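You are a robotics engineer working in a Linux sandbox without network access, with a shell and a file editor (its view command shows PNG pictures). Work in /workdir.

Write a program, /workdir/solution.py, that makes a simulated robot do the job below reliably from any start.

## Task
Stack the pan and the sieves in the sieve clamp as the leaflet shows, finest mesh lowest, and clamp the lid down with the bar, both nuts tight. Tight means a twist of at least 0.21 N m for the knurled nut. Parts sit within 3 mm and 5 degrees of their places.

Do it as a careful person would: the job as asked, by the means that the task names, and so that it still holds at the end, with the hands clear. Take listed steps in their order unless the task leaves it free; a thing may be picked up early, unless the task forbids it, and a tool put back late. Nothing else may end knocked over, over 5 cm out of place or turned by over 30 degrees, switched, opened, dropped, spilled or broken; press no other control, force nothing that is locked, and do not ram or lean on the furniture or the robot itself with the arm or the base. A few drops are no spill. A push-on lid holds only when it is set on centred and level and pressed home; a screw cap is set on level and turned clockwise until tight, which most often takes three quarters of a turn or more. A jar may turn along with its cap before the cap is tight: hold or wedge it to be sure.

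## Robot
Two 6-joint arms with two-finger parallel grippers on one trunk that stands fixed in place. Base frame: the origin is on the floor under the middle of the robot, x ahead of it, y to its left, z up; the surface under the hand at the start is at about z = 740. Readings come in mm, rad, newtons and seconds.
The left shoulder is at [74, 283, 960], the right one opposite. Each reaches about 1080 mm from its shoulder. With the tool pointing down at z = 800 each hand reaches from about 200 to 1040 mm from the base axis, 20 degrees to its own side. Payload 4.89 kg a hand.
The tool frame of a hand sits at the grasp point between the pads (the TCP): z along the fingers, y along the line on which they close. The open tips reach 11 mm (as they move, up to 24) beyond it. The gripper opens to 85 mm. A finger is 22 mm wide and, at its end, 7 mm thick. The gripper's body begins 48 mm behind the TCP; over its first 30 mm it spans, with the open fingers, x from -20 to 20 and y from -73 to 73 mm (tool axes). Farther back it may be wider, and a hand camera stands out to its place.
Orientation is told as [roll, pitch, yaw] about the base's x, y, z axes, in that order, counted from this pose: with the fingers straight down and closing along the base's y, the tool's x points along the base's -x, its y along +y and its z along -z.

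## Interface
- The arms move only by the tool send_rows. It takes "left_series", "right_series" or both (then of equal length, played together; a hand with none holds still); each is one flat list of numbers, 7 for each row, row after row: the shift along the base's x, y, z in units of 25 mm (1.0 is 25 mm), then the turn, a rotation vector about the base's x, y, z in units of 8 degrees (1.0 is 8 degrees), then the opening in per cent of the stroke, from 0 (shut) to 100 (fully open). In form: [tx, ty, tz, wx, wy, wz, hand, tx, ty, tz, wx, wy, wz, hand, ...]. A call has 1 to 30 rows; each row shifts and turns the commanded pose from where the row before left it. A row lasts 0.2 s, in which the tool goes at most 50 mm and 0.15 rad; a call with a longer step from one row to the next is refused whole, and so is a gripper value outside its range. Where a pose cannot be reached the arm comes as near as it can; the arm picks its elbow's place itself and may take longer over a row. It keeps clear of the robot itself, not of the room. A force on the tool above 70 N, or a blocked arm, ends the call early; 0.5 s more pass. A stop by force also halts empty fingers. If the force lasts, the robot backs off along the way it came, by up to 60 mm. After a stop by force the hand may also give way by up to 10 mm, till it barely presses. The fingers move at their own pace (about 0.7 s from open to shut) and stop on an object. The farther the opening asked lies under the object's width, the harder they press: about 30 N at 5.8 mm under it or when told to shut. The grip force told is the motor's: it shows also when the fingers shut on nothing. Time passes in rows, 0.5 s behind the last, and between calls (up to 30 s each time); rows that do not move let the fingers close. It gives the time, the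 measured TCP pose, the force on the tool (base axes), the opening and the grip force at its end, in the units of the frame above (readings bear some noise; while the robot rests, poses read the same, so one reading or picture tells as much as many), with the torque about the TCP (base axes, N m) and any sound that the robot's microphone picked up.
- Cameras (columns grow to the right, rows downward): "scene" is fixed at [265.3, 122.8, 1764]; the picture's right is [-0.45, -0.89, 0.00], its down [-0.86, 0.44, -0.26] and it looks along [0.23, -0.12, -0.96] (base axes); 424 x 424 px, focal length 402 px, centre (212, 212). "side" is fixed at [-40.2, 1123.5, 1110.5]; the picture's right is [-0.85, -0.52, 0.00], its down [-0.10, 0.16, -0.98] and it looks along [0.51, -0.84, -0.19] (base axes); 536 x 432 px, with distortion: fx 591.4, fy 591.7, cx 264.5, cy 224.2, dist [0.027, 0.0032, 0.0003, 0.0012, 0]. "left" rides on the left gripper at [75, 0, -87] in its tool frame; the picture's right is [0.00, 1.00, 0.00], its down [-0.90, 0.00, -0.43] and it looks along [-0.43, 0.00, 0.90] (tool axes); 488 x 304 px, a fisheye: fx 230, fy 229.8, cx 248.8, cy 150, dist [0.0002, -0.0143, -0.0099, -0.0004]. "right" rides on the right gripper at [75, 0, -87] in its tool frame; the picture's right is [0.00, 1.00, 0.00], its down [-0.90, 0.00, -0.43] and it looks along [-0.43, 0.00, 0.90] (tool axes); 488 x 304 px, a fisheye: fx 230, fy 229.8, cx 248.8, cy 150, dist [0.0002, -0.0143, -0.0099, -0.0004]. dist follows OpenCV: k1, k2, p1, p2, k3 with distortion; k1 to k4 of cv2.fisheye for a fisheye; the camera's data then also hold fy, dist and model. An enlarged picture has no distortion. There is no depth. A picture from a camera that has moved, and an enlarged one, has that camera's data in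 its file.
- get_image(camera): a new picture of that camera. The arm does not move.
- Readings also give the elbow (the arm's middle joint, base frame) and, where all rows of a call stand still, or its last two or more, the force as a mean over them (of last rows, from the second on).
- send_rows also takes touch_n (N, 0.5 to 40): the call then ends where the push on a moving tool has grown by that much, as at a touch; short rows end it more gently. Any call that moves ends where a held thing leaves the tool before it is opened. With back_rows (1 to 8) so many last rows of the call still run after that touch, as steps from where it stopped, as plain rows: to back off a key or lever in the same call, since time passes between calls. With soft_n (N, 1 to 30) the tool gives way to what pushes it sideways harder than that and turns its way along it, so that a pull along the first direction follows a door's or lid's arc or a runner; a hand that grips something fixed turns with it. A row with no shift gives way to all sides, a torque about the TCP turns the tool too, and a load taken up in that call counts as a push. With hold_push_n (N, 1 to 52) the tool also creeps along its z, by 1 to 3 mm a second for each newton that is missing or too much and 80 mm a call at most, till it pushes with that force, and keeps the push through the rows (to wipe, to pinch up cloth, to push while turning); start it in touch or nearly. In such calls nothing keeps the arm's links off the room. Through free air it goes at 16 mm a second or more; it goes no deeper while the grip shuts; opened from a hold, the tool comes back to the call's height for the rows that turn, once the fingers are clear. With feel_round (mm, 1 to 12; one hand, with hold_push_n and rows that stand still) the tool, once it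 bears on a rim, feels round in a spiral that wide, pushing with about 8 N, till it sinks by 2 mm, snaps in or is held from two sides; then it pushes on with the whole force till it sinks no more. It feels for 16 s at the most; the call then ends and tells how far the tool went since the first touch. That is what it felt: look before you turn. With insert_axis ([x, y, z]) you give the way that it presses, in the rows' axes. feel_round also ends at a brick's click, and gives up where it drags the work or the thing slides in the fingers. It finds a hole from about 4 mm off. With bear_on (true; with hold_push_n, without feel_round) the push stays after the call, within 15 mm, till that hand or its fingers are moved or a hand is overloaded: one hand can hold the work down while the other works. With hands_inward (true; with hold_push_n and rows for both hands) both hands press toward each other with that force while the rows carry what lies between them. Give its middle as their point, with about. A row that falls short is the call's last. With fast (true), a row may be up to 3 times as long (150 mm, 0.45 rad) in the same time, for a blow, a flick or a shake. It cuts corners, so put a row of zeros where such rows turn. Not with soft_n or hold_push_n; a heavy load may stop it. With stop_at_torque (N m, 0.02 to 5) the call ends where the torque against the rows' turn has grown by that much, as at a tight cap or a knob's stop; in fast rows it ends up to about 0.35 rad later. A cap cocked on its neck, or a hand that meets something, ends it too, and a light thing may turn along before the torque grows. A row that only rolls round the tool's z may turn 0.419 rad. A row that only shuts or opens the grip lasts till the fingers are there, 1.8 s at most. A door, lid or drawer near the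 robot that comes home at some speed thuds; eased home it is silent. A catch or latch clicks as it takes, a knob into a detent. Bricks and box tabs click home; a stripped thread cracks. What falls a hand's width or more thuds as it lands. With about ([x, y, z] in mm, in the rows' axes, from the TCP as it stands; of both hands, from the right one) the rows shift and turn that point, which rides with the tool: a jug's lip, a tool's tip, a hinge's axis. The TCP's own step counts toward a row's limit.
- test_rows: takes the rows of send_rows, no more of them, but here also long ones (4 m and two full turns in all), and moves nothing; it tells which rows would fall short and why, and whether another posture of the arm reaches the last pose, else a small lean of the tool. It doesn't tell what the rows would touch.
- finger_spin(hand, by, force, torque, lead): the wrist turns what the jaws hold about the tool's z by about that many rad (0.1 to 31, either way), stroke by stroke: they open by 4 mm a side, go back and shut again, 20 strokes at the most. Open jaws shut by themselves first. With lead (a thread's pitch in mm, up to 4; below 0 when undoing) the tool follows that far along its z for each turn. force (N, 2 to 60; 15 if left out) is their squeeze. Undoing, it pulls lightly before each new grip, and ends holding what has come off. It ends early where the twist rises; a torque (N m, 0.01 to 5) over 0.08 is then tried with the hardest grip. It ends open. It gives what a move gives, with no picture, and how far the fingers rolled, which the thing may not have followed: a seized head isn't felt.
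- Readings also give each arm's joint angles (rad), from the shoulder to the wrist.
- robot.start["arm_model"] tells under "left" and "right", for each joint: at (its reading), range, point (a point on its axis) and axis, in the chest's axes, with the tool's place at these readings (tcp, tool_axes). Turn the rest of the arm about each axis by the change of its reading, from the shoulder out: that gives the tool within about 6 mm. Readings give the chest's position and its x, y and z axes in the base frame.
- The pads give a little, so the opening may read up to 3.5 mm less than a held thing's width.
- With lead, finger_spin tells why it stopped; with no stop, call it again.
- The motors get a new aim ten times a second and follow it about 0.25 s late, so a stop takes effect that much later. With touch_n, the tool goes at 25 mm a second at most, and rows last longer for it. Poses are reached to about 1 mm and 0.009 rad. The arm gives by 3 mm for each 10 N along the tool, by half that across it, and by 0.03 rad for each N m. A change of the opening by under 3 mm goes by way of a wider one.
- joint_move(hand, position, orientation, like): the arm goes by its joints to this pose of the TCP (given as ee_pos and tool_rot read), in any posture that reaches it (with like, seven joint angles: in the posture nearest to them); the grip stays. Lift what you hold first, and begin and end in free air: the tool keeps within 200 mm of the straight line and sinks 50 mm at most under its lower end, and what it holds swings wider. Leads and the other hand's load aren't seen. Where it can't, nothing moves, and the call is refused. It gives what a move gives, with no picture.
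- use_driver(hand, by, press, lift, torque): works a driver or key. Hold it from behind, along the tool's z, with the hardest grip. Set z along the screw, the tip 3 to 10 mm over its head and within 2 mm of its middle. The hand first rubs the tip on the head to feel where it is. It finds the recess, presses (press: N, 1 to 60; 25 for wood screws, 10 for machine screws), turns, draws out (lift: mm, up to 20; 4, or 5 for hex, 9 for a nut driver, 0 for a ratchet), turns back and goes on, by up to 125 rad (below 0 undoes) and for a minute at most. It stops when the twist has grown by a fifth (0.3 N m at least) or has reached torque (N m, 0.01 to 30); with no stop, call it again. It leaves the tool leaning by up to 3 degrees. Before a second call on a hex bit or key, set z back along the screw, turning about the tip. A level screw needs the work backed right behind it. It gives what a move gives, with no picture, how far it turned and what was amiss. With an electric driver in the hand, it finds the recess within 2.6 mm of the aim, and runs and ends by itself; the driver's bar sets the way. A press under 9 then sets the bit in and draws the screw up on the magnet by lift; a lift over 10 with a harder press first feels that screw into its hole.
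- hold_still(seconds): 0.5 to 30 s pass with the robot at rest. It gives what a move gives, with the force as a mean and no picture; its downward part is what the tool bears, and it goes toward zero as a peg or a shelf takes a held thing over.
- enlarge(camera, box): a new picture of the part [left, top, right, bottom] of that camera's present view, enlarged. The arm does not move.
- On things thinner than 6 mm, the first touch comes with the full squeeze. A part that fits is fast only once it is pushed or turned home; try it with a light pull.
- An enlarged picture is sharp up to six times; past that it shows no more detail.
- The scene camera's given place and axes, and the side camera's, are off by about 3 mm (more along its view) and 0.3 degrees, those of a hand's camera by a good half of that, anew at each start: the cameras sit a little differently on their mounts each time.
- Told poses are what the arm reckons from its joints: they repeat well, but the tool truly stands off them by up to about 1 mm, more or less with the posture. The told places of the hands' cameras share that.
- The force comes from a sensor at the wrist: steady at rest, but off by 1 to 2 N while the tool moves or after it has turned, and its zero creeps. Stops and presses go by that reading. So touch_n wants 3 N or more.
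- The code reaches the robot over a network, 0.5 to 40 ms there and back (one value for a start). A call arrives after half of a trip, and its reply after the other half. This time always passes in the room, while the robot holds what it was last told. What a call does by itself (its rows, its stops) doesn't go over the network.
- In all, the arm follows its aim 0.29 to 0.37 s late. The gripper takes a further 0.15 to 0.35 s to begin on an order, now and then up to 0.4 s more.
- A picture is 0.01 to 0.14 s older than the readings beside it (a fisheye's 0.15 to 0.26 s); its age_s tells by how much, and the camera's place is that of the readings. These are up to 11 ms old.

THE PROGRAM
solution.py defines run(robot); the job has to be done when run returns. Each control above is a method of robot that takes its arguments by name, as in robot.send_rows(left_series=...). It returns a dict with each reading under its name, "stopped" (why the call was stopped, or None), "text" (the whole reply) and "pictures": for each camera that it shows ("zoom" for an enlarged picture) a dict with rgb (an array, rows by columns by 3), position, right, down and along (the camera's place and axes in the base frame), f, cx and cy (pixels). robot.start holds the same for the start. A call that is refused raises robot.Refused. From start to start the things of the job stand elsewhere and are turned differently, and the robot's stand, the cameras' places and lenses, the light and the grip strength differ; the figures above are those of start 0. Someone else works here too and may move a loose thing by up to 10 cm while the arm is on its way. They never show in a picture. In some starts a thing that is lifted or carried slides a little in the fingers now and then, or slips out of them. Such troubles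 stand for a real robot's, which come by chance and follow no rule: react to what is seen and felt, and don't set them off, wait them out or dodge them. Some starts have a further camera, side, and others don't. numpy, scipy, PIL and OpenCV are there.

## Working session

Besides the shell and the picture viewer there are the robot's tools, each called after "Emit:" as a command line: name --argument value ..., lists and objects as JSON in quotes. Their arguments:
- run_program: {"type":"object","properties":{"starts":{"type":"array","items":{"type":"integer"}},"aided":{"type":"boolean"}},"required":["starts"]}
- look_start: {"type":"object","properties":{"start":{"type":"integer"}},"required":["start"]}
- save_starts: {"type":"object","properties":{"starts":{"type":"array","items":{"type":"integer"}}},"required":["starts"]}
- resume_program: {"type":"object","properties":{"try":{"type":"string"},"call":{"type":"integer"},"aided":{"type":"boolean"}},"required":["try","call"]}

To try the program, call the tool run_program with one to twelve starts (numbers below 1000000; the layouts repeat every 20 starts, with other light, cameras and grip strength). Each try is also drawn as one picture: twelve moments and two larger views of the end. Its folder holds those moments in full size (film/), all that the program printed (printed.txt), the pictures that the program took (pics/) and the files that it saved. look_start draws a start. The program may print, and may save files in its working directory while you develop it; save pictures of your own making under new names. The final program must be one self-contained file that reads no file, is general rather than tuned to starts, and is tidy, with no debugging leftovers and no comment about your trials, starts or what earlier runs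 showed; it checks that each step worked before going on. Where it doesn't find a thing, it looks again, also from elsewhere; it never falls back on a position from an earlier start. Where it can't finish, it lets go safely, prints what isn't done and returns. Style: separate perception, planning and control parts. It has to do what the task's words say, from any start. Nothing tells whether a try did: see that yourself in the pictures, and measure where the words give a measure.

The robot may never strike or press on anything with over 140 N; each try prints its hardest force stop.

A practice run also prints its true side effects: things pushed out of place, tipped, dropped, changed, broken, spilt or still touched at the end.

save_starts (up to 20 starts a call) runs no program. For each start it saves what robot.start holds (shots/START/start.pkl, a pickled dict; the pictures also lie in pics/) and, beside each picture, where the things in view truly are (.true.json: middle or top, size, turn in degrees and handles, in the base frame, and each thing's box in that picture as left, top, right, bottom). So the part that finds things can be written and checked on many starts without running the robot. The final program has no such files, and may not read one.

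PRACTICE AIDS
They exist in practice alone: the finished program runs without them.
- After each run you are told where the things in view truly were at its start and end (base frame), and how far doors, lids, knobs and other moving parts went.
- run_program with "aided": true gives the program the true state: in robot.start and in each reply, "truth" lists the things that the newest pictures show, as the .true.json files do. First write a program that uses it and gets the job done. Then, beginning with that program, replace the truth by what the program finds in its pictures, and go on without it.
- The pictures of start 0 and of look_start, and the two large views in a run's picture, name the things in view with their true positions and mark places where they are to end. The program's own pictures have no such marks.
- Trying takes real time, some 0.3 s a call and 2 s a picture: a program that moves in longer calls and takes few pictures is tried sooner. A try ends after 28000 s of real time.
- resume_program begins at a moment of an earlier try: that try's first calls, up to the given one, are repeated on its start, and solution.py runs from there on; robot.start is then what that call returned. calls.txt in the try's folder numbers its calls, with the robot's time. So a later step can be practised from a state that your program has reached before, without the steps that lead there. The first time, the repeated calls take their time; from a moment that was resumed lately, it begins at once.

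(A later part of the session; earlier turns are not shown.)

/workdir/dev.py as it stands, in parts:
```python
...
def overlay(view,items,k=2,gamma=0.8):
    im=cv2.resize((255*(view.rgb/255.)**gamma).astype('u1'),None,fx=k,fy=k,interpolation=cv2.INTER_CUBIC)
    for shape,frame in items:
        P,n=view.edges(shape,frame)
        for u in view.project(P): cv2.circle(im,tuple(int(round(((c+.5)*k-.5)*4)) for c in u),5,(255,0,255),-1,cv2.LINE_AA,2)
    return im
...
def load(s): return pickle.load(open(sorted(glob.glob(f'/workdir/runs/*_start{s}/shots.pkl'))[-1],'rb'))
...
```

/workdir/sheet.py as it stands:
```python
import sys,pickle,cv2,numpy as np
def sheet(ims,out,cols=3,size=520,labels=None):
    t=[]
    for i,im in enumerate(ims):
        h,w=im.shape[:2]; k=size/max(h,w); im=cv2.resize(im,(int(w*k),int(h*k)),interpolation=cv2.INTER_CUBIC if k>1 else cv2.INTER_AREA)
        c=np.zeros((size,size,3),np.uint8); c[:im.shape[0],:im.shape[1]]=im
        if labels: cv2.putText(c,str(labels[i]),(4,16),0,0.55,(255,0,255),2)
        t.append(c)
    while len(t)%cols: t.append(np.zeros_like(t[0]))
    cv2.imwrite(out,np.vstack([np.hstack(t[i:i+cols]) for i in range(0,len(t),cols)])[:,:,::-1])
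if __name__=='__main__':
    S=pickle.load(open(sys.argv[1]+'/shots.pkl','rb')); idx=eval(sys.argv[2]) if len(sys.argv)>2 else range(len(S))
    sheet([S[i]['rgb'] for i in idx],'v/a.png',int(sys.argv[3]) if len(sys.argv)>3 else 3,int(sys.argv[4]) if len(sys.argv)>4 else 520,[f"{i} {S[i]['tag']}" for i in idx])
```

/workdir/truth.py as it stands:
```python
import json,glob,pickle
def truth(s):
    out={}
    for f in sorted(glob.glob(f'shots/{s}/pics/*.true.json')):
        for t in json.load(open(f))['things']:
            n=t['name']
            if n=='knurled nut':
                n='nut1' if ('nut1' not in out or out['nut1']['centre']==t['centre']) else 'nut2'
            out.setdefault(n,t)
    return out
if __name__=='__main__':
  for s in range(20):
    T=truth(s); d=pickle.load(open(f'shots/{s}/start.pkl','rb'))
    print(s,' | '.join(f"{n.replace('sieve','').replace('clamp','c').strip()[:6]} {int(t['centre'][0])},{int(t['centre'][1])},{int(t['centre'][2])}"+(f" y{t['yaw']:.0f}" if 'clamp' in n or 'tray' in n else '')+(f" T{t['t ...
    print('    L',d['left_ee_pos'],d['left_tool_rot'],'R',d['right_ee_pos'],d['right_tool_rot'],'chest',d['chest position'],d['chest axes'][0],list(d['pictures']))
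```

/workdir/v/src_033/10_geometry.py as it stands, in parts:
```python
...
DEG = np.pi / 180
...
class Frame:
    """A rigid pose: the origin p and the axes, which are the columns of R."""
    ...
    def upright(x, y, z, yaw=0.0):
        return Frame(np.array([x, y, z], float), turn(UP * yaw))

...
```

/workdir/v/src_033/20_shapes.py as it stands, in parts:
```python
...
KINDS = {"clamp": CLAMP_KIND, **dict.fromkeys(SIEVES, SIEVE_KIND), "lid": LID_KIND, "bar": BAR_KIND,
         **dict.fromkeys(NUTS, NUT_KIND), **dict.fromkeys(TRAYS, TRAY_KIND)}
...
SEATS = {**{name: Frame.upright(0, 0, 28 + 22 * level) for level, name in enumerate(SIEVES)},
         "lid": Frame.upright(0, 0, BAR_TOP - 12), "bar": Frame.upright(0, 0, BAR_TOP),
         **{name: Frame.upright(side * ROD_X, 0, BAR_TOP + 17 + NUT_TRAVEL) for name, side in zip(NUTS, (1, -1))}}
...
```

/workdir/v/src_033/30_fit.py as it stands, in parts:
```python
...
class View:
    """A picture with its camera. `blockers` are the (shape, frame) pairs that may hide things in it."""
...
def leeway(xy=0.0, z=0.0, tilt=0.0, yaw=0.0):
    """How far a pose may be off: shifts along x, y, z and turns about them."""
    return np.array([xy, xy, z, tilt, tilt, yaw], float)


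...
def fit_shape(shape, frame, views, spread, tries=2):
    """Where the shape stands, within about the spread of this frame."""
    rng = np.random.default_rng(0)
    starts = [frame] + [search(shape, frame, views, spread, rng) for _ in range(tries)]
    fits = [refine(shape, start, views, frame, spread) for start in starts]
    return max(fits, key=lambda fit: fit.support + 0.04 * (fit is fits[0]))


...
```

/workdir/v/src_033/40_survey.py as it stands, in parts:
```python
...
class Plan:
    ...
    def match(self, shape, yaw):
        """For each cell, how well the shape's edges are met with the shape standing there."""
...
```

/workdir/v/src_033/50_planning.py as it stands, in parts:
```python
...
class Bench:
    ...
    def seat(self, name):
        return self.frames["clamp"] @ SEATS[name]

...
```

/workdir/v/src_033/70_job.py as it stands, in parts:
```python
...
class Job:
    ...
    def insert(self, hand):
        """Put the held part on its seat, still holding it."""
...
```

View /workdir/runs/034_start255/film.png

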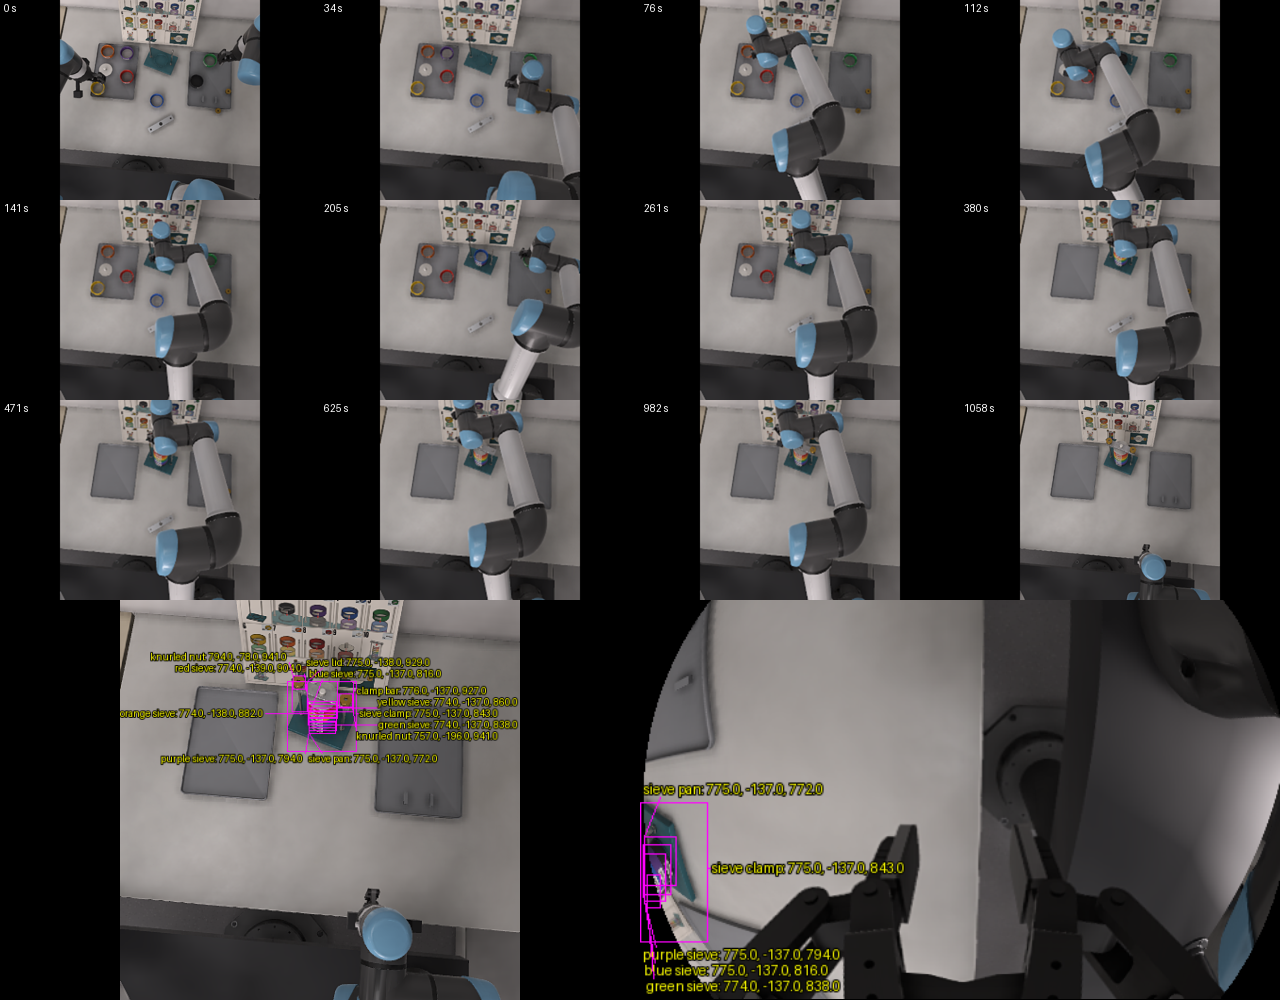

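```bash
cd /workdir; cat dev.py; cat ex/hooks.py; ls runs/034_start245/pics | head -20; ls runs | wc -l
```

```text
import glob,pickle,sys,time
src=''.join(open(f).read() for f in sorted(glob.glob('/workdir/src/*.py')))
open('/workdir/v/_all.py','w').write(src)
exec(compile(src,'/workdir/v/_all.py','exec'))
sys.path.insert(0,'/workdir')
from sheet import sheet
from truth import truth
np.set_printoptions(precision=2,suppress=True,linewidth=200)
def overlay(view,items,k=2,gamma=0.8):
    im=cv2.resize((255*(view.rgb/255.)**gamma).astype('u1'),None,fx=k,fy=k,interpolation=cv2.INTER_CUBIC)
    for shape,frame in items:
        P,n=view.edges(shape,frame)
        for u in view.project(P): cv2.circle(im,tuple(int(round(((c+.5)*k-.5)*4)) for c in u),5,(255,0,255),-1,cv2.LINE_AA,2)
    return im
def toolframe(read,h): return Frame(np.array(read[h+"_ee_pos"]),Rotation.from_euler("xyz",read[h+"_tool_rot"]).as_matrix())
def load(s): return pickle.load(open(sorted(glob.glob(f'/workdir/runs/*_start{s}/shots.pkl'))[-1],'rb'))
def getlog(run):
    run=sorted(glob.glob(f'/workdir/runs/{run}*'))[-1]
    L,P=pickle.load(open(run+'/log.pkl','rb')); return L,P
def logview(e,P,i=0):
    idx,cam,bl=e['views'][i]
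    return View(P[idx],Frame(*cam),[(Shape([Solid(**d) for d in sol]),Frame(*f)) for n,sol,f in bl])
def logshape(e):
    if e['shape']!='CLAMP+': return globals()[e['shape']]
    b=Bench(Frame.upright(0,0,0)); b.stacked=e['stacked']; return b.loaded_clamp()
def showfits(run,ids,cols=3,size=520,gamma=0.8,out='v/a.png',bare=False):
    L,P=getlog(run); ims=[]
    for i in ids:
        e=L[i]; v=logview(e,P); ims.append(overlay(v,[] if bare else [(logshape(e),Frame(*e['fit']))],gamma=gamma))
    sheet(ims,out,cols,size,[f"{i} {L[i]['who']} {L[i]['support']:.2f}" for i in ids])


# ---------------- dev hooks ----------------
import pickle as _pk, time as _tm, traceback as _tb, sys as _sys
np.set_printoptions(precision=1, suppress=True, linewidth=220)
_LOG=[]; _PICS=[]; _ST={}
_fit0=fit_shape; _init0=View.__init__
def _name(shape): return next((k for k,v in globals().items() if v is shape),'CLAMP+')
def _init(self,picture,camera=None,blockers=()):
    _init0(self,picture,camera,blockers); self.idx=len(_PICS)
    _PICS.append({k:picture[k] for k in picture if k in('rgb','position','right','down','along','f','fy','cx','cy','model','dist')})
View.__init__=_init
def _pl(f): return (f.p.copy(),f.R.copy())
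def fit_shape(shape,frame,views,spread,tries=2):
    t=_tm.time(); r=_fit0(shape,frame,views,spread,tries); who=_sys._getframe(1).f_code.co_name
    if who not in('find_things','<listcomp>','fit_part','fit_from'):
        who+='<'+_sys._getframe(2).f_code.co_name
        _LOG.append(dict(who=who,shape=_name(shape),stacked=list(_ST['job'].bench.stacked) if hasattr(_ST.get('job'),'bench') else [],frame=_pl(frame),spread=spread.copy(),fit=_pl(r.frame),support=r.support,count=r.count,
            views=[(v.idx,_pl(v.camera),[(_name(s),[dict(vars(x)) for x in s.solids],_pl(f)) for s,f in v.blockers]) for v in views]))
        print(f'  fit#{len(_LOG)-1} {who} {_name(shape)} p{r.frame.p} d{r.frame.p-frame.p} tilt {r.frame.tilt/DEG:.1f} yaw {r.frame.yaw/DEG:.1f} sup {r.support:.2f}/{r.count} {_tm.time()-t:.1f}s')
    return r
_fp0=fit_part
def fit_part(kind,frame,view,ground):
    t=_tm.time(); r=_fp0(kind,frame,view,ground); views=[view]
    _LOG.append(dict(who='inspect',shape=_name(kind.shape),stacked=[],frame=_pl(frame),spread=None,things={n:_pl(f) for n,f in ground.__self__.frames.items()},fit=_pl(r.frame),support=r.support,count=r.count,
            views=[(v.idx,_pl(v.camera),[(_name(s),[dict(vars(x)) for x in s.solids],_pl(f)) for s,f in v.blockers]) for v in views]))
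    print(f'  fit#{len(_LOG)-1} inspect {_name(kind.shape)} p{r.frame.p} d{r.frame.p-frame.p} tilt {r.frame.tilt/DEG:.1f} yaw {r.frame.yaw/DEG:.1f} sup {r.support:.2f}/{r.count} {_tm.time()-t:.1f}s')
    return r
def _wrap(cls,n,after=None):
    f=getattr(cls,n)
    def g(self,*a,**k):
        if after is None: print(f'{n}',*[getattr(x,'side',x) for x in a if isinstance(x,(str,Hand))],'real %.0f'%(_tm.time()-_ST['t0']))
        if cls is Job: _ST['job']=self
        r=f(self,*a,**k)
        if after: after(self,a,k,r)
        return r
    setattr(cls,n,g)
def _st(h):
    R=h.reading; return f"{h.side[0]} {h.pose.p} yaw {h.pose.yaw/DEG:.0f} tilt {h.pose.tilt/DEG:.1f} F{R[h.side+'_wrist_force']} w {h.width} t {R['time_s']} {(R['stopped'] or '')[:70]} {R.get('heard','')}"
for _n in ('survey','search_table','search_likely','pick','set_aside','insert','install','tighten','back_off','drag'):
    if hasattr(Job,_n): _wrap(Job,_n)
_wrap(Job,'take_in',lambda s,a,k,r:print('  known',{n[:7]:f.p[:2].round().tolist() for n,f in s.bench.frames.items()},'missing',s.missing()))
_wrap(Job,'measure_hold',lambda s,a,k,r:print('  hold',a[0].hold.p,'tilt %.1f yaw %.1f'%(a[0].hold.tilt/DEG,a[0].hold.yaw/DEG)))
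_wrap(Job,'find_nut',lambda s,a,k,r:print('  gap %.1f'%r[1]))
_wrap(Job,'sight_seat',lambda s,a,k,r:print('  offset',r))
_wrap(Hand,'go',lambda s,a,k,r:print('    go',len(a),_st(s),'err',np.round(s.pose.p-a[-1].p,1)))
_wrap(Hand,'feel',lambda s,a,k,r:print('    feel',_st(s)))
_wrap(Hand,'press',lambda s,a,k,r:print('    press',k,_st(s),''))
_wrap(Hand,'set_opening',lambda s,a,k,r:print('    open',a[0],_st(s)))
_wrap(Hand,'twist',lambda s,a,k,r:print('    twist',a[1],r,_ST.pop('tw',None)))
_send0=Hand.send
def _send(self,steps,**o):
    r=_send0(self,steps,**o)
    if 'stop_at_torque' in o: _ST.setdefault('tw',[]).append((round(o['stop_at_torque'],2),self.torque,round((self.arm.azimuth(self.pose.p)+0.6-self.arm.unwound_yaw(self.pose))/DEG),self.reading[self.side+'_grasp_force']))
    if 'heard' in self.reading['text'] or 'sound' in self.reading['text']: print('SOUND',[l for l in self.reading['text'].split('\n') if 'heard' in l or 'sound' in l])
    return r
Hand.send=_send
_wrap(Hand,'spin',lambda s,a,k,r:print('    spin',a,r,_st(s)))
_work0=Job.work
_pic0=Hand.picture
def _picture(self,box):
    reply=self.robot.enlarge(camera=self.side,box=[int(side) for side in box]); _ST['truth']=reply.get('truth'); return reply['pictures']['zoom']
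Hand.picture=_picture
def _nuts():
    T=_ST.get('truth') or []
    if isinstance(T,dict): T=T.get('things',T)
    try: return [(t['centre'],t['yaw'],t['tilt']) for t in T if 'nut' in t['name'] or t['name']=='sieve clamp']
    except Exception: return str(T)[:300]
_wrap(Job,'find_nut',lambda s,a,k,r:print('TRUE',_nuts()) if _ST.get('truth') else None)
def _probe(job):
    _work0(job)
    if not PROBE: return
    hand=next(h for h in job.hands if not h.is_at(h.rest))
    for name,sgn in ((NUTS[0],-1),(NUTS[1],-1),(NUTS[0],1)):
        hold=grasp_holds(NUT_KIND,0.0)[0]; pl=best_placing(job.bench,hand.arm,name,hold)
        if not pl: continue
        pose=pl[1]; job.bring(hand,pose.raised(APPROACH-8)); nut,_=job.find_nut(hand,name); n0=_nuts()
        grasp=nut@(job.bench.seat(name).inverse()@pose); hand.go(grasp.raised(20),grasp); tq=[hand.reading[hand.side+'_torque'][2]]; hand.set_opening(0)
        tq.append(hand.reading[hand.side+'_torque'][2])
        for k in range(6):
            hand.send([np.array([0,0,0,0,0,sgn*0.015*(1+k)])]); tq.append(hand.reading[hand.side+'_torque'][2])
        g=hand.reading[hand.side+'_grasp_force']
        hand.set_opening(42); hand.go(hand.pose.raised(APPROACH)); job.find_nut(hand,name)
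        print('PROBE',name,sgn,g,tq,n0,'->',_nuts())
def _topple(job,name,target):
    global best_grasp
    kind=KINDS[name]; bench=job.bench; bg0=best_grasp
    def rev(bench,arm,name,avoid=()):
        frame=bench.frames[name]; planner=Planner(arm,closing_balls(kind),bench.obstacles(but=[name])); lean=(45 if frame.tilt<1 else 135)*DEG; o=[]
        for hold in grasp_holds(kind,lean)+grasp_holds(kind,-lean):
            pose=frame@hold.inverse()
            if pose.tilt<53*DEG and (room:=min(planner.clearance(approach_to(pose),pose),planner.clearance(pose,pose.shifted(UP*45))))>1: o.append((room-abs(arm.unwound_yaw(pose)-arm.azimuth(pose.p)),hold))
        return max(o,key=lambda x:x[0],default=None)
    job.ensure_known(name); job.set_aside(job.pick(name))
    for t in (90,180)[:1+(target>90)]:
        best_grasp=rev
        try: hand=job.pick(name)
        finally: best_grasp=bg0
        k=copy.copy(kind); KINDS[name]=k; k.__class__=type('K',(Kind,),{'rests':property(lambda s:[r for r in kind.rests if abs(r[0]-t*DEG)<.01])})
        try: job.set_aside(hand)
        finally: KINDS[name]=kind
    del bench.frames[name]; job.doubted.add(name); print('TOPPLED',name,target)
def _righting(job):
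    for name,target in PLAN:
        try: _topple(job,name,target)
        except Setback as e: print('TOPPLE FAILED',e); job.back_off(); continue
        def step(name):
            job.ensure_known(name); job.set_aside(job.fetch(name))
        job.persist(step,name); print('RIGHTED',name)
_travel0=Hand.travel
def _travel(self,goal,obstacles):
    if self.load in _ST.get('drops',{}) and _sys._getframe(2).f_code.co_name=='insert':
        share=_ST['drops'].pop(self.load); corners=Planner(self.arm,self.body(),obstacles).route(self.pose,goal)
        if corners:
            P=[Frame(p,R) for a,b in zip([self.pose]+corners,corners) for p,R in zip(*self.arm.sweep(a,b,40,0.13))]; n=max(1,int(share*len(P)))
            steps=[a.step_to(b) for a,b in zip([self.pose]+P,P)]; self.send(steps[:n]); name=self.load; print('DROP',name,round(share,2),self.held.p); _ST['just']=1
            self.opening=min(self.width+8,85); self.load=None; self.send(steps[n:n+3]+[np.zeros(6)]); self.opening=0; self.load=name; self.send([np.zeros(6)])
    return _travel0(self,goal,obstacles)
Hand.travel=_travel
def _work(job):
    rng=np.random.default_rng(int(job.robot.start['pictures']['scene']['rgb'].sum()))
    if MODE=='right':
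        global PLAN
        PLAN=[(NUTS[0],180),(SIEVES[rng.integers(7)],180),(NUTS[1],90)]; return _righting(job)
    if MODE in('nuts','sieves'):
        def step(name):
            try: job.stack_up_to(name)
            except Setback as e:
                if not _ST.pop('just',0): raise
                job.back_off()
        for name in PARTS:
            for k in range({'bar':2,NUTS[0]:4,NUTS[1]:4}.get(name,0) if MODE=='nuts' else int(name in PARTS[:8])):
                if name in job.bench.stacked: break
                _ST['drops']={name:rng.uniform(0.1,1)}; job.persist(step,name)
            _ST['drops']={}; job.persist(job.stack_up_to,name)
    if MODE=='drop': _ST['drops']={PARTS[i]:rng.uniform(0.05,1) for i in [rng.integers(7),rng.integers(7,9),rng.integers(9,11)]}
    _probe(job)
#MODE#
Job.work=_work
_run0=run
def run(robot):
    _ST['t0']=_tm.time()
    try: _run0(robot)
    except Exception: print(_tb.format_exc())
    finally:
        _pk.dump((_LOG,_PICS),open('log.pkl','wb')); print('END real %.0f cpu %.0f'%(_tm.time()-_ST['t0'],_tm.process_time())); print(' '*2400+'.')
000_left.json
000_left.png
000_right.json
000_right.png
000_scene.json
000_scene.png
000_side.json
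000_side.png
001_zoom.json
001_zoom.png
002_zoom.json
002_zoom.png
007_scene.json
007_scene.png
008_zoom.json
008_zoom.png
009_zoom.json
009_zoom.png
010_zoom.json
010_zoom.png
148
```

```bash
cd /workdir; cat sheet.py; cat runs/034_start255/pics/183_zoom.json; ls runs/034_start255/pics | grep png | tr '\n' ' '
```

```text
import sys,pickle,cv2,numpy as np
def sheet(ims,out,cols=3,size=520,labels=None):
    t=[]
    for i,im in enumerate(ims):
        h,w=im.shape[:2]; k=size/max(h,w); im=cv2.resize(im,(int(w*k),int(h*k)),interpolation=cv2.INTER_CUBIC if k>1 else cv2.INTER_AREA)
        c=np.zeros((size,size,3),np.uint8); c[:im.shape[0],:im.shape[1]]=im
        if labels: cv2.putText(c,str(labels[i]),(4,16),0,0.55,(255,0,255),2)
        t.append(c)
    while len(t)%cols: t.append(np.zeros_like(t[0]))
    cv2.imwrite(out,np.vstack([np.hstack(t[i:i+cols]) for i in range(0,len(t),cols)])[:,:,::-1])
if __name__=='__main__':
    S=pickle.load(open(sys.argv[1]+'/shots.pkl','rb')); idx=eval(sys.argv[2]) if len(sys.argv)>2 else range(len(S))
    sheet([S[i]['rgb'] for i in idx],'v/a.png',int(sys.argv[3]) if len(sys.argv)>3 else 3,int(sys.argv[4]) if len(sys.argv)>4 else 520,[f"{i} {S[i]['tag']}" for i in idx])
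000_left.png 000_right.png 000_scene.png 000_side.png 001_zoom.png 002_zoom.png 007_scene.png 008_zoom.png 009_zoom.png 010_zoom.png 011_zoom.png 012_zoom.png 013_zoom.png 014_zoom.png 015_zoom.png 016_zoom.png 019_zoom.png 022_zoom.png 028_zoom.png 031_zoom.png 033_zoom.png 041_zoom.png 044_zoom.png 047_zoom.png 051_scene.png 052_zoom.png 053_zoom.png 054_zoom.png 055_zoom.png 056_zoom.png 057_zoom.png 058_zoom.png 059_zoom.png 060_zoom.png 063_zoom.png 066_zoom.png 072_zoom.png 075_zoom.png 077_zoom.png 084_zoom.png 087_zoom.png 090_zoom.png 096_zoom.png 098_zoom.png 100_zoom.png 107_zoom.png 110_zoom.png 112_zoom.png 118_zoom.png 120_zoom.png 123_zoom.png 129_zoom.png 132_zoom.png 134_zoom.png 140_zoom.png 142_zoom.png 144_zoom.png 151_zoom.png 153_zoom.png 156_zoom.png 161_zoom.png 163_zoom.png 166_zoom.png 172_zoom.png 174_zoom.png 177_zoom.png 182_zoom.png 184_zoom.png 186_zoom.png 193_zoom.png 195_zoom.png 199_zoom.png 204_zoom.png 206_zoom.png 208_zoom.png 215_zoom.png 220_zoom.png 223_zoom.png 228_zoom.png 230_zoom.png 232_zoom.png 239_zoom.png 245_zoom.png 248_zoom.png 253_zoom.png 255_zoom.png 257_zoom.png 264_zoom.png 267_zoom.png 270_zoom.png 276_zoom.png 278_zoom.png 280_zoom.png 286_zoom.png 290_zoom.png 293_zoom.png 298_zoom.png 300_zoom.png 302_zoom.png 313_zoom.png 316_zoom.png 320_zoom.png 325_zoom.png 327_zoom.png 329_zoom.png 339_zoom.png 342_zoom.png 367_zoom.png 369_zoom.png 386_zoom.png 388_zoom.png 400_zoom.png 402_zoom.png 415_zoom.png cat: runs/034_start255/pics/183_zoom.json: No such file or directory
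```

```bash
cd /workdir; cat > ex/pics.py <<'E'
import sys,cv2
sys.path.insert(0,'/workdir')
from sheet import sheet
run,ids=sys.argv[1],sys.argv[2].split(',')
sheet([cv2.imread(f'/workdir/runs/{run}/pics/{int(i):03d}_zoom.png')[:,:,::-1].copy() for i in ids],'/workdir/v/a.png',int(sys.argv[3]),int(sys.argv[4]),ids)
E
python3 ex/pics.py 034_start255 193,195,199,204,208,215,220,223,232,239,245,248 4 380; cat runs/034_start255/pics/215_zoom.json
```

```text
{"position": [697.9, -152.0, 1076.0], "right": [-0.2132, 0.977, -0.0072], "down": [0.8795, 0.1952, 0.4342], "along": [0.4256, 0.0862, -0.9008], "f": 780.7, "cx": 250.7, "cy": 261.1, "age_s": 0.23}
```

View /workdir/v/a.png

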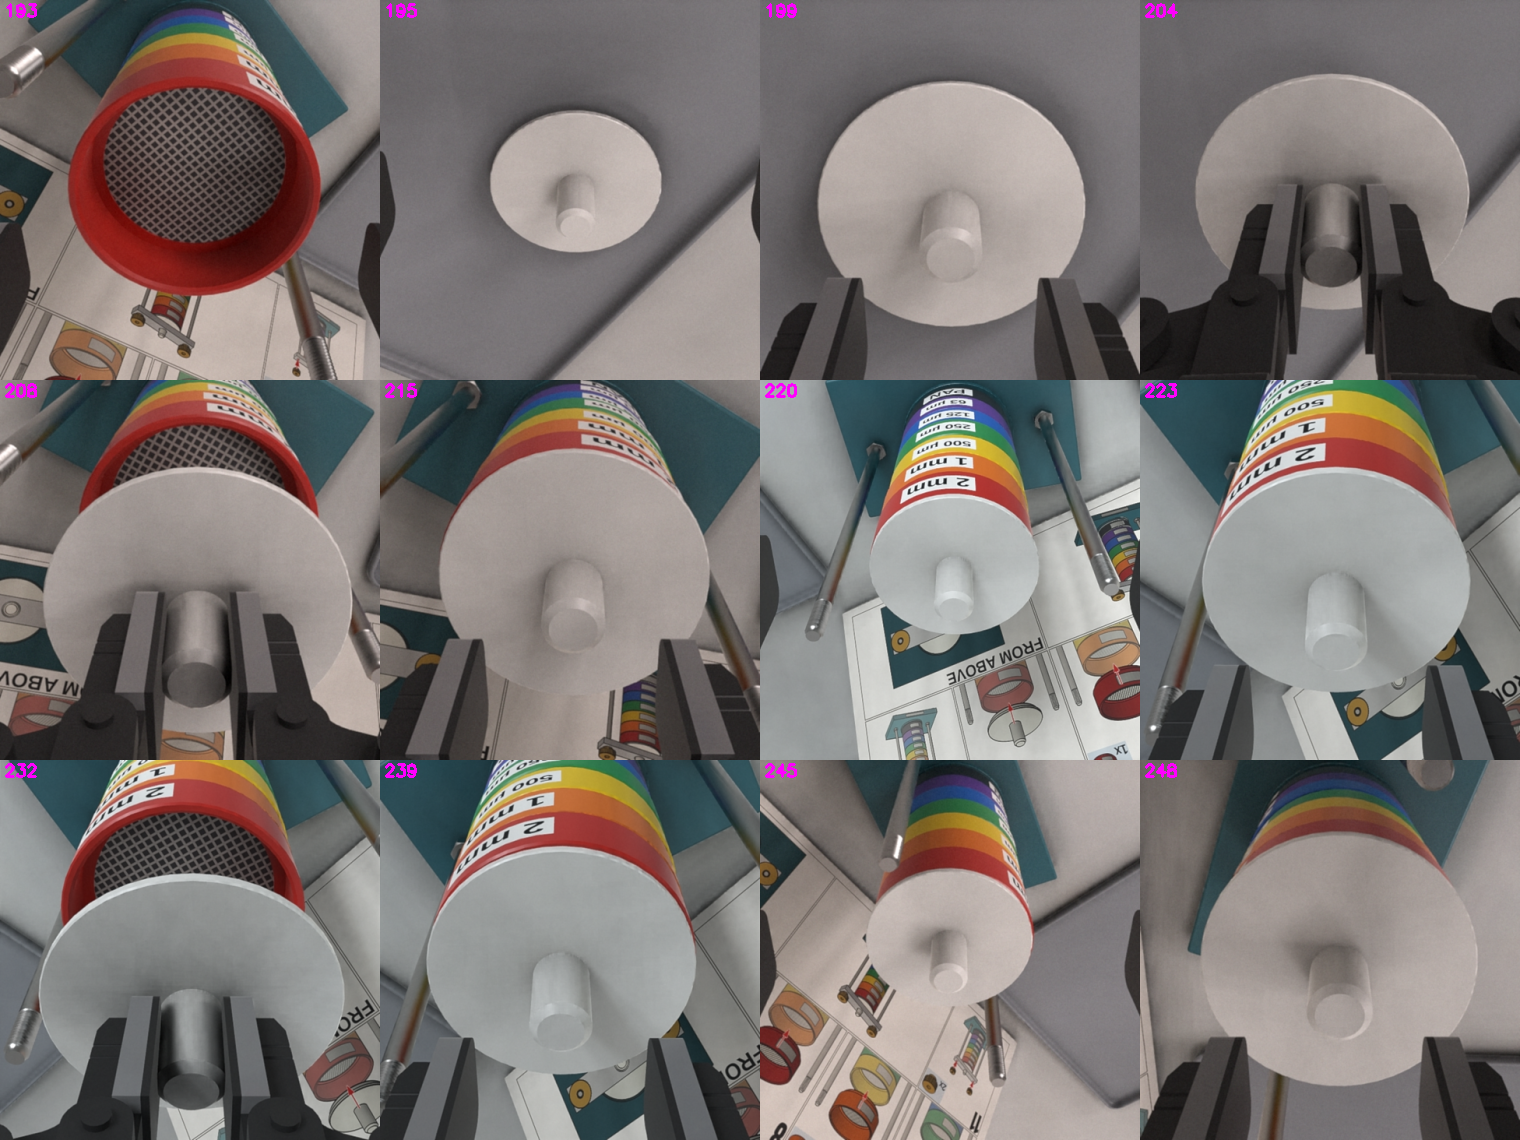

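```bash
cd /workdir; cat > ex/q1.py <<'E'
exec(open('/workdir/dev.py').read())
import json
def pic(run,i):
    d=json.load(open(f'/workdir/runs/{run}/pics/{i:03d}_zoom.json')); d['rgb']=cv2.imread(f'/workdir/runs/{run}/pics/{i:03d}_zoom.png')[:,:,::-1].copy(); return d
if __name__=='__main__':
  run='034_start255'; clamp=Frame.upright(775,-137,758,73*DEG); ims=[]
  for i,n in ((161,'yellow sieve'),(172,'yellow sieve'),(182,'orange sieve'),(193,'red sieve'),(215,'lid'),(220,'lid'),(223,'lid'),(239,'lid'),(245,'lid'),(248,'lid'),(264,'lid'),(267,'lid')):
    v=View(pic(run,i)); seat=clamp@SEATS[n]
    f=fit_shape(KINDS[n].shape,seat,[v],leeway(xy=5,z=6,tilt=.12))
    print(i,n,f.frame.p-seat.p,round(f.frame.tilt/DEG,1),round(f.support,2),f.count)
    ims.append(overlay(v,[(KINDS[n].shape,f.frame)]))
  sheet(ims,'v/a.png',4,380)
E
python3 ex/q1.py
echo; grep -h "check_seated" runs/033*/printed.txt runs/031*/printed.txt | awk '{print}' | head -5
```

```text
161 yellow sieve [0. 0. 0.] 0.0 0.0 0
172 yellow sieve [-0.84  1.07 -5.56] 6.6 0.77 199
182 orange sieve [0. 0. 0.] 0.0 0.0 0
193 red sieve [-2.83 -1.24  0.07] 0.3 0.98 196
215 lid [-3.87 -0.44  0.42] 1.2 0.91 142
220 lid [-1.64 -0.57  0.21] 0.4 0.9 146
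223 lid [-1.75 -0.59  0.66] 0.6 0.9 144
239 lid [-0.81 -2.36  0.22] 1.5 0.92 144
245 lid [-1.44 -3.47  0.41] 0.3 0.78 147
248 lid [-0.02 -3.19  0.4 ] 0.8 0.96 142
264 lid [-1.37 -0.95  0.42] 1.2 0.92 142
267 lid [0. 0. 0.] 0.0 0.0 0

  fit#10 refit<check_seated SIEVE p[782.1 -70.  784.8] d[-0.   0.1 -1.2] tilt 0.7 yaw -8.8 sup 0.97/196 0.3s
  fit#18 refit<check_seated SIEVE p[781.5 -70.6 807.4] d[ 0.2 -0.1 -0.6] tilt 0.2 yaw -8.8 sup 0.99/195 0.2s
  fit#26 refit<check_seated SIEVE p[781.7 -71.  829.1] d[ 0.4 -0.8 -0.9] tilt 0.1 yaw -8.8 sup 0.99/196 0.4s
  fit#37 refit<check_seated SIEVE p[781.8 -70.1 851.3] d[-0.3  0.1 -0.7] tilt 0.3 yaw -8.8 sup 0.98/195 0.7s
  fit#45 refit<check_seated SIEVE p[781.4 -70.8 873.5] d[-0.7 -0.5 -0.5] tilt 0.1 yaw -8.8 sup 0.98/195 0.2s
```

```bash
cd /workdir; cat > ex/q2.py <<'E'
import glob,re,numpy as np,collections
np.set_printoptions(precision=2,suppress=True,linewidth=200)
D=collections.defaultdict(list)
for d in sorted(glob.glob('runs/03[13]*')+glob.glob('runs/028*')):
    for l in open(d+'/printed.txt'):
        m=re.match(r'\s+fit#(\d+) refit<check_seated (\S+) p\[(.*?)\] d\[(.*?)\] tilt ([\d.]+)',l)
        if m:
            p=np.array(m[3].split(),float); dd=np.array(m[4].split(),float); D[(m[2],round((p[2]-dd[2])/22))].append((np.hypot(*dd[:2]),dd[2],np.linalg.norm(dd),float(m[5])))
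for k,v in sorted(D.items()):
    v=np.array(v); print(k,len(v),'xy',np.percentile(v[:,0],[50,90,100]),'z',np.percentile(v[:,1],[0,50,100]),'norm',np.percentile(v[:,2],[50,90,100]),'tilt',np.percentile(v[:,3],[50,100]))
E
python3 ex/q2.py
```

```text
('BAR', 42) 35 xy [0.58 0.88 1.08] z [-1.9 -0.8  0.3] norm [1.02 1.63 2.03] tilt [1.1 6.2]
('LID', 42) 35 xy [0.63 1.16 2.42] z [-1.4 -0.6  0.3] norm [1.03 1.36 2.49] tilt [1.2 1.6]
('SIEVE', 36) 36 xy [0.42 0.81 1.91] z [-1.8 -1.   0.2] norm [1.12 1.63 2.  ] tilt [0.7 2. ]
('SIEVE', 37) 36 xy [0.42 0.78 1.12] z [-1.2 -0.5  0.4] norm [0.77 1.2  1.32] tilt [0.3 1.4]
('SIEVE', 38) 36 xy [0.43 0.85 1.34] z [-1.5 -0.5  0.2] norm [0.74 1.32 1.73] tilt [0.3 1.6]
('SIEVE', 39) 36 xy [0.38 0.82 1.39] z [-1.4 -0.6  0.5] norm [0.75 1.17 1.64] tilt [0.2 1.6]
('SIEVE', 40) 36 xy [0.5  0.88 2.2 ] z [-1.3 -0.6  0.3] norm [0.85 1.29 2.42] tilt [0.2 1. ]
('SIEVE', 41) 36 xy [0.44 0.9  2.75] z [-1.5 -1.  -0.2] norm [1.1  1.46 2.92] tilt [0.3 1.5]
('SIEVE', 42) 36 xy [0.41 0.87 2.4 ] z [-1.7 -0.9 -0.3] norm [1.03 1.5  2.57] tilt [0.3 1.3]
```

```bash
cd /workdir; cat > ex/q3.py <<'E'
import glob,re,numpy as np,collections
np.set_printoptions(precision=1,suppress=True,linewidth=200)
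for d in sorted(glob.glob('runs/03[13]*')+glob.glob('runs/028*')):
    rows=[];cl=None;off=None;rod=None
    for l in open(d+'/printed.txt'):
        m=re.match(r'\s+fit#(\d+) (\S+) (\S+) p\[(.*?)\] d\[(.*?)\] tilt ([\d.]+).*sup ([\d.]+)/(\d+)',l)
        if l.startswith('insert'): hand=l.split()[1][0]
        if not m: continue
        p=np.array(m[4].split(),float); dd=np.array(m[5].split(),float)
        if m[2]=='sight<check_clamp': rod=(dd[:2],m[7],m[8])
        if m[2]=='sight<sight_seat': off=dd[:2]
        if m[2]=='refit<check_seated' and m[3]!='BAR': rows.append((np.hypot(*dd[:2]),f'   {m[1]} {hand} seat {(p-dd)[:2]} rod {rod[0]} {rod[1]}/{rod[2]} below {off} after {dd[:2]}'))
    if rows and max(r[0] for r in rows)>1.5:
        print(d); print('\n'.join(r[1] for r in rows))
E
python3 ex/q3.py
```

```text
runs/028_start219
   10 r seat [669.1 -32.5] rod [ 0.5 -0.4] 0.94/85 below [-0.1 -0.3] after [-1.9  0.2]
   18 r seat [669.  -32.8] rod [-0.3  0.4] 0.92/85 below [-1.3 -0.1] after [-0.3 -0.3]
   31 r seat [668.7 -32.5] rod [-0.4  0.6] 0.96/90 below [ 0.2 -0.6] after [-0.7 -0.6]
   39 r seat [668.7 -32.7] rod [-0.3  0.4] 0.94/86 below [-0.7 -0.6] after [-0.1  0.3]
   47 r seat [668.7 -32.7] rod [ 0.4 -0.2] 0.97/90 below [0.2 0.2] after [0.5 0.5]
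   55 l seat [668.7 -34.1] rod [ 0.7 -0.1] 0.91/90 below [-0.2  0.1] after [-0.1  0.2]
   63 l seat [668.6 -34.2] rod [0.4 0. ] 0.90/86 below [-0.2 -0.1] after [ 0.3 -0.1]
   71 l seat [667.9 -34.2] rod [-0.2 -0. ] 0.94/83 below [-0.1  0.6] after [-1.1  0.3]
runs/028_start222
   10 r seat [ 775.7 -101.9] rod [-0.3  0.2] 0.92/86 below [-0.   0.1] after [-0.4 -0.3]
   21 r seat [ 775.7 -102.1] rod [-0.1 -0. ] 0.95/87 below [-1.4 -0.3] after [-1.  -0.5]
   29 r seat [ 775.5 -101.6] rod [-0.4 -0.1] 0.84/90 below [-0.8 -0.5] after [-0.2 -0.6]
   37 r seat [ 775.8 -102.4] rod [0.  0.1] 0.93/87 below [-1.3 -0.5] after [-1.2 -0.7]
   45 r seat [ 775.6 -102.2] rod [0.2 0.2] 0.92/90 below [-1.5 -1.1] after [-1.7 -1.4]
   56 r seat [ 775.8 -101.7] rod [-0.6 -0. ] 0.88/90 below [-2.1 -1.5] after [-2.3 -1.5]
   64 r seat [ 775.6 -102.2] rod [0.1 0.1] 0.96/90 below [-2.2 -1.2] after [-1.7 -1.7]
   72 r seat [ 775.4 -102.2] rod [0.2 0.4] 0.85/82 below [-1.8 -1.8] after [-1.9 -1.5]
runs/033_start237
   13 r seat [665.2 -79.2] rod [-0.3  0.1] 0.98/85 below [ 0.2 -0.1] after [ 0.4 -0.6]
   21 l seat [664.5 -79.7] rod [-0.1 -0. ] 0.91/86 below [0.2 0. ] after [0.7 0.7]
   29 l seat [665.  -80.1] rod [0.1 0.3] 0.94/87 below [0.1 1.1] after [0.2 0.1]
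   37 r seat [665.4 -80.7] rod [-0.3 -0.4] 0.98/87 below [0.6 0.9] after [0.9 0.3]
   45 r seat [665.3 -79.5] rod [-0.4 -0. ] 0.98/90 below [ 1.  -0.2] after [1.5 0.3]
   53 l seat [664.9 -80.1] rod [0.2 0.2] 0.91/87 below [1.2 0.9] after [1.  0.5]
   61 l seat [665.  -79.7] rod [0.1 0. ] 0.98/90 below [0.9 0.1] after [0.1 0.1]
   69 l seat [665.1 -80.2] rod [0.2 0.3] 0.90/90 below [-0.   0.5] after [0.5 0.2]
```

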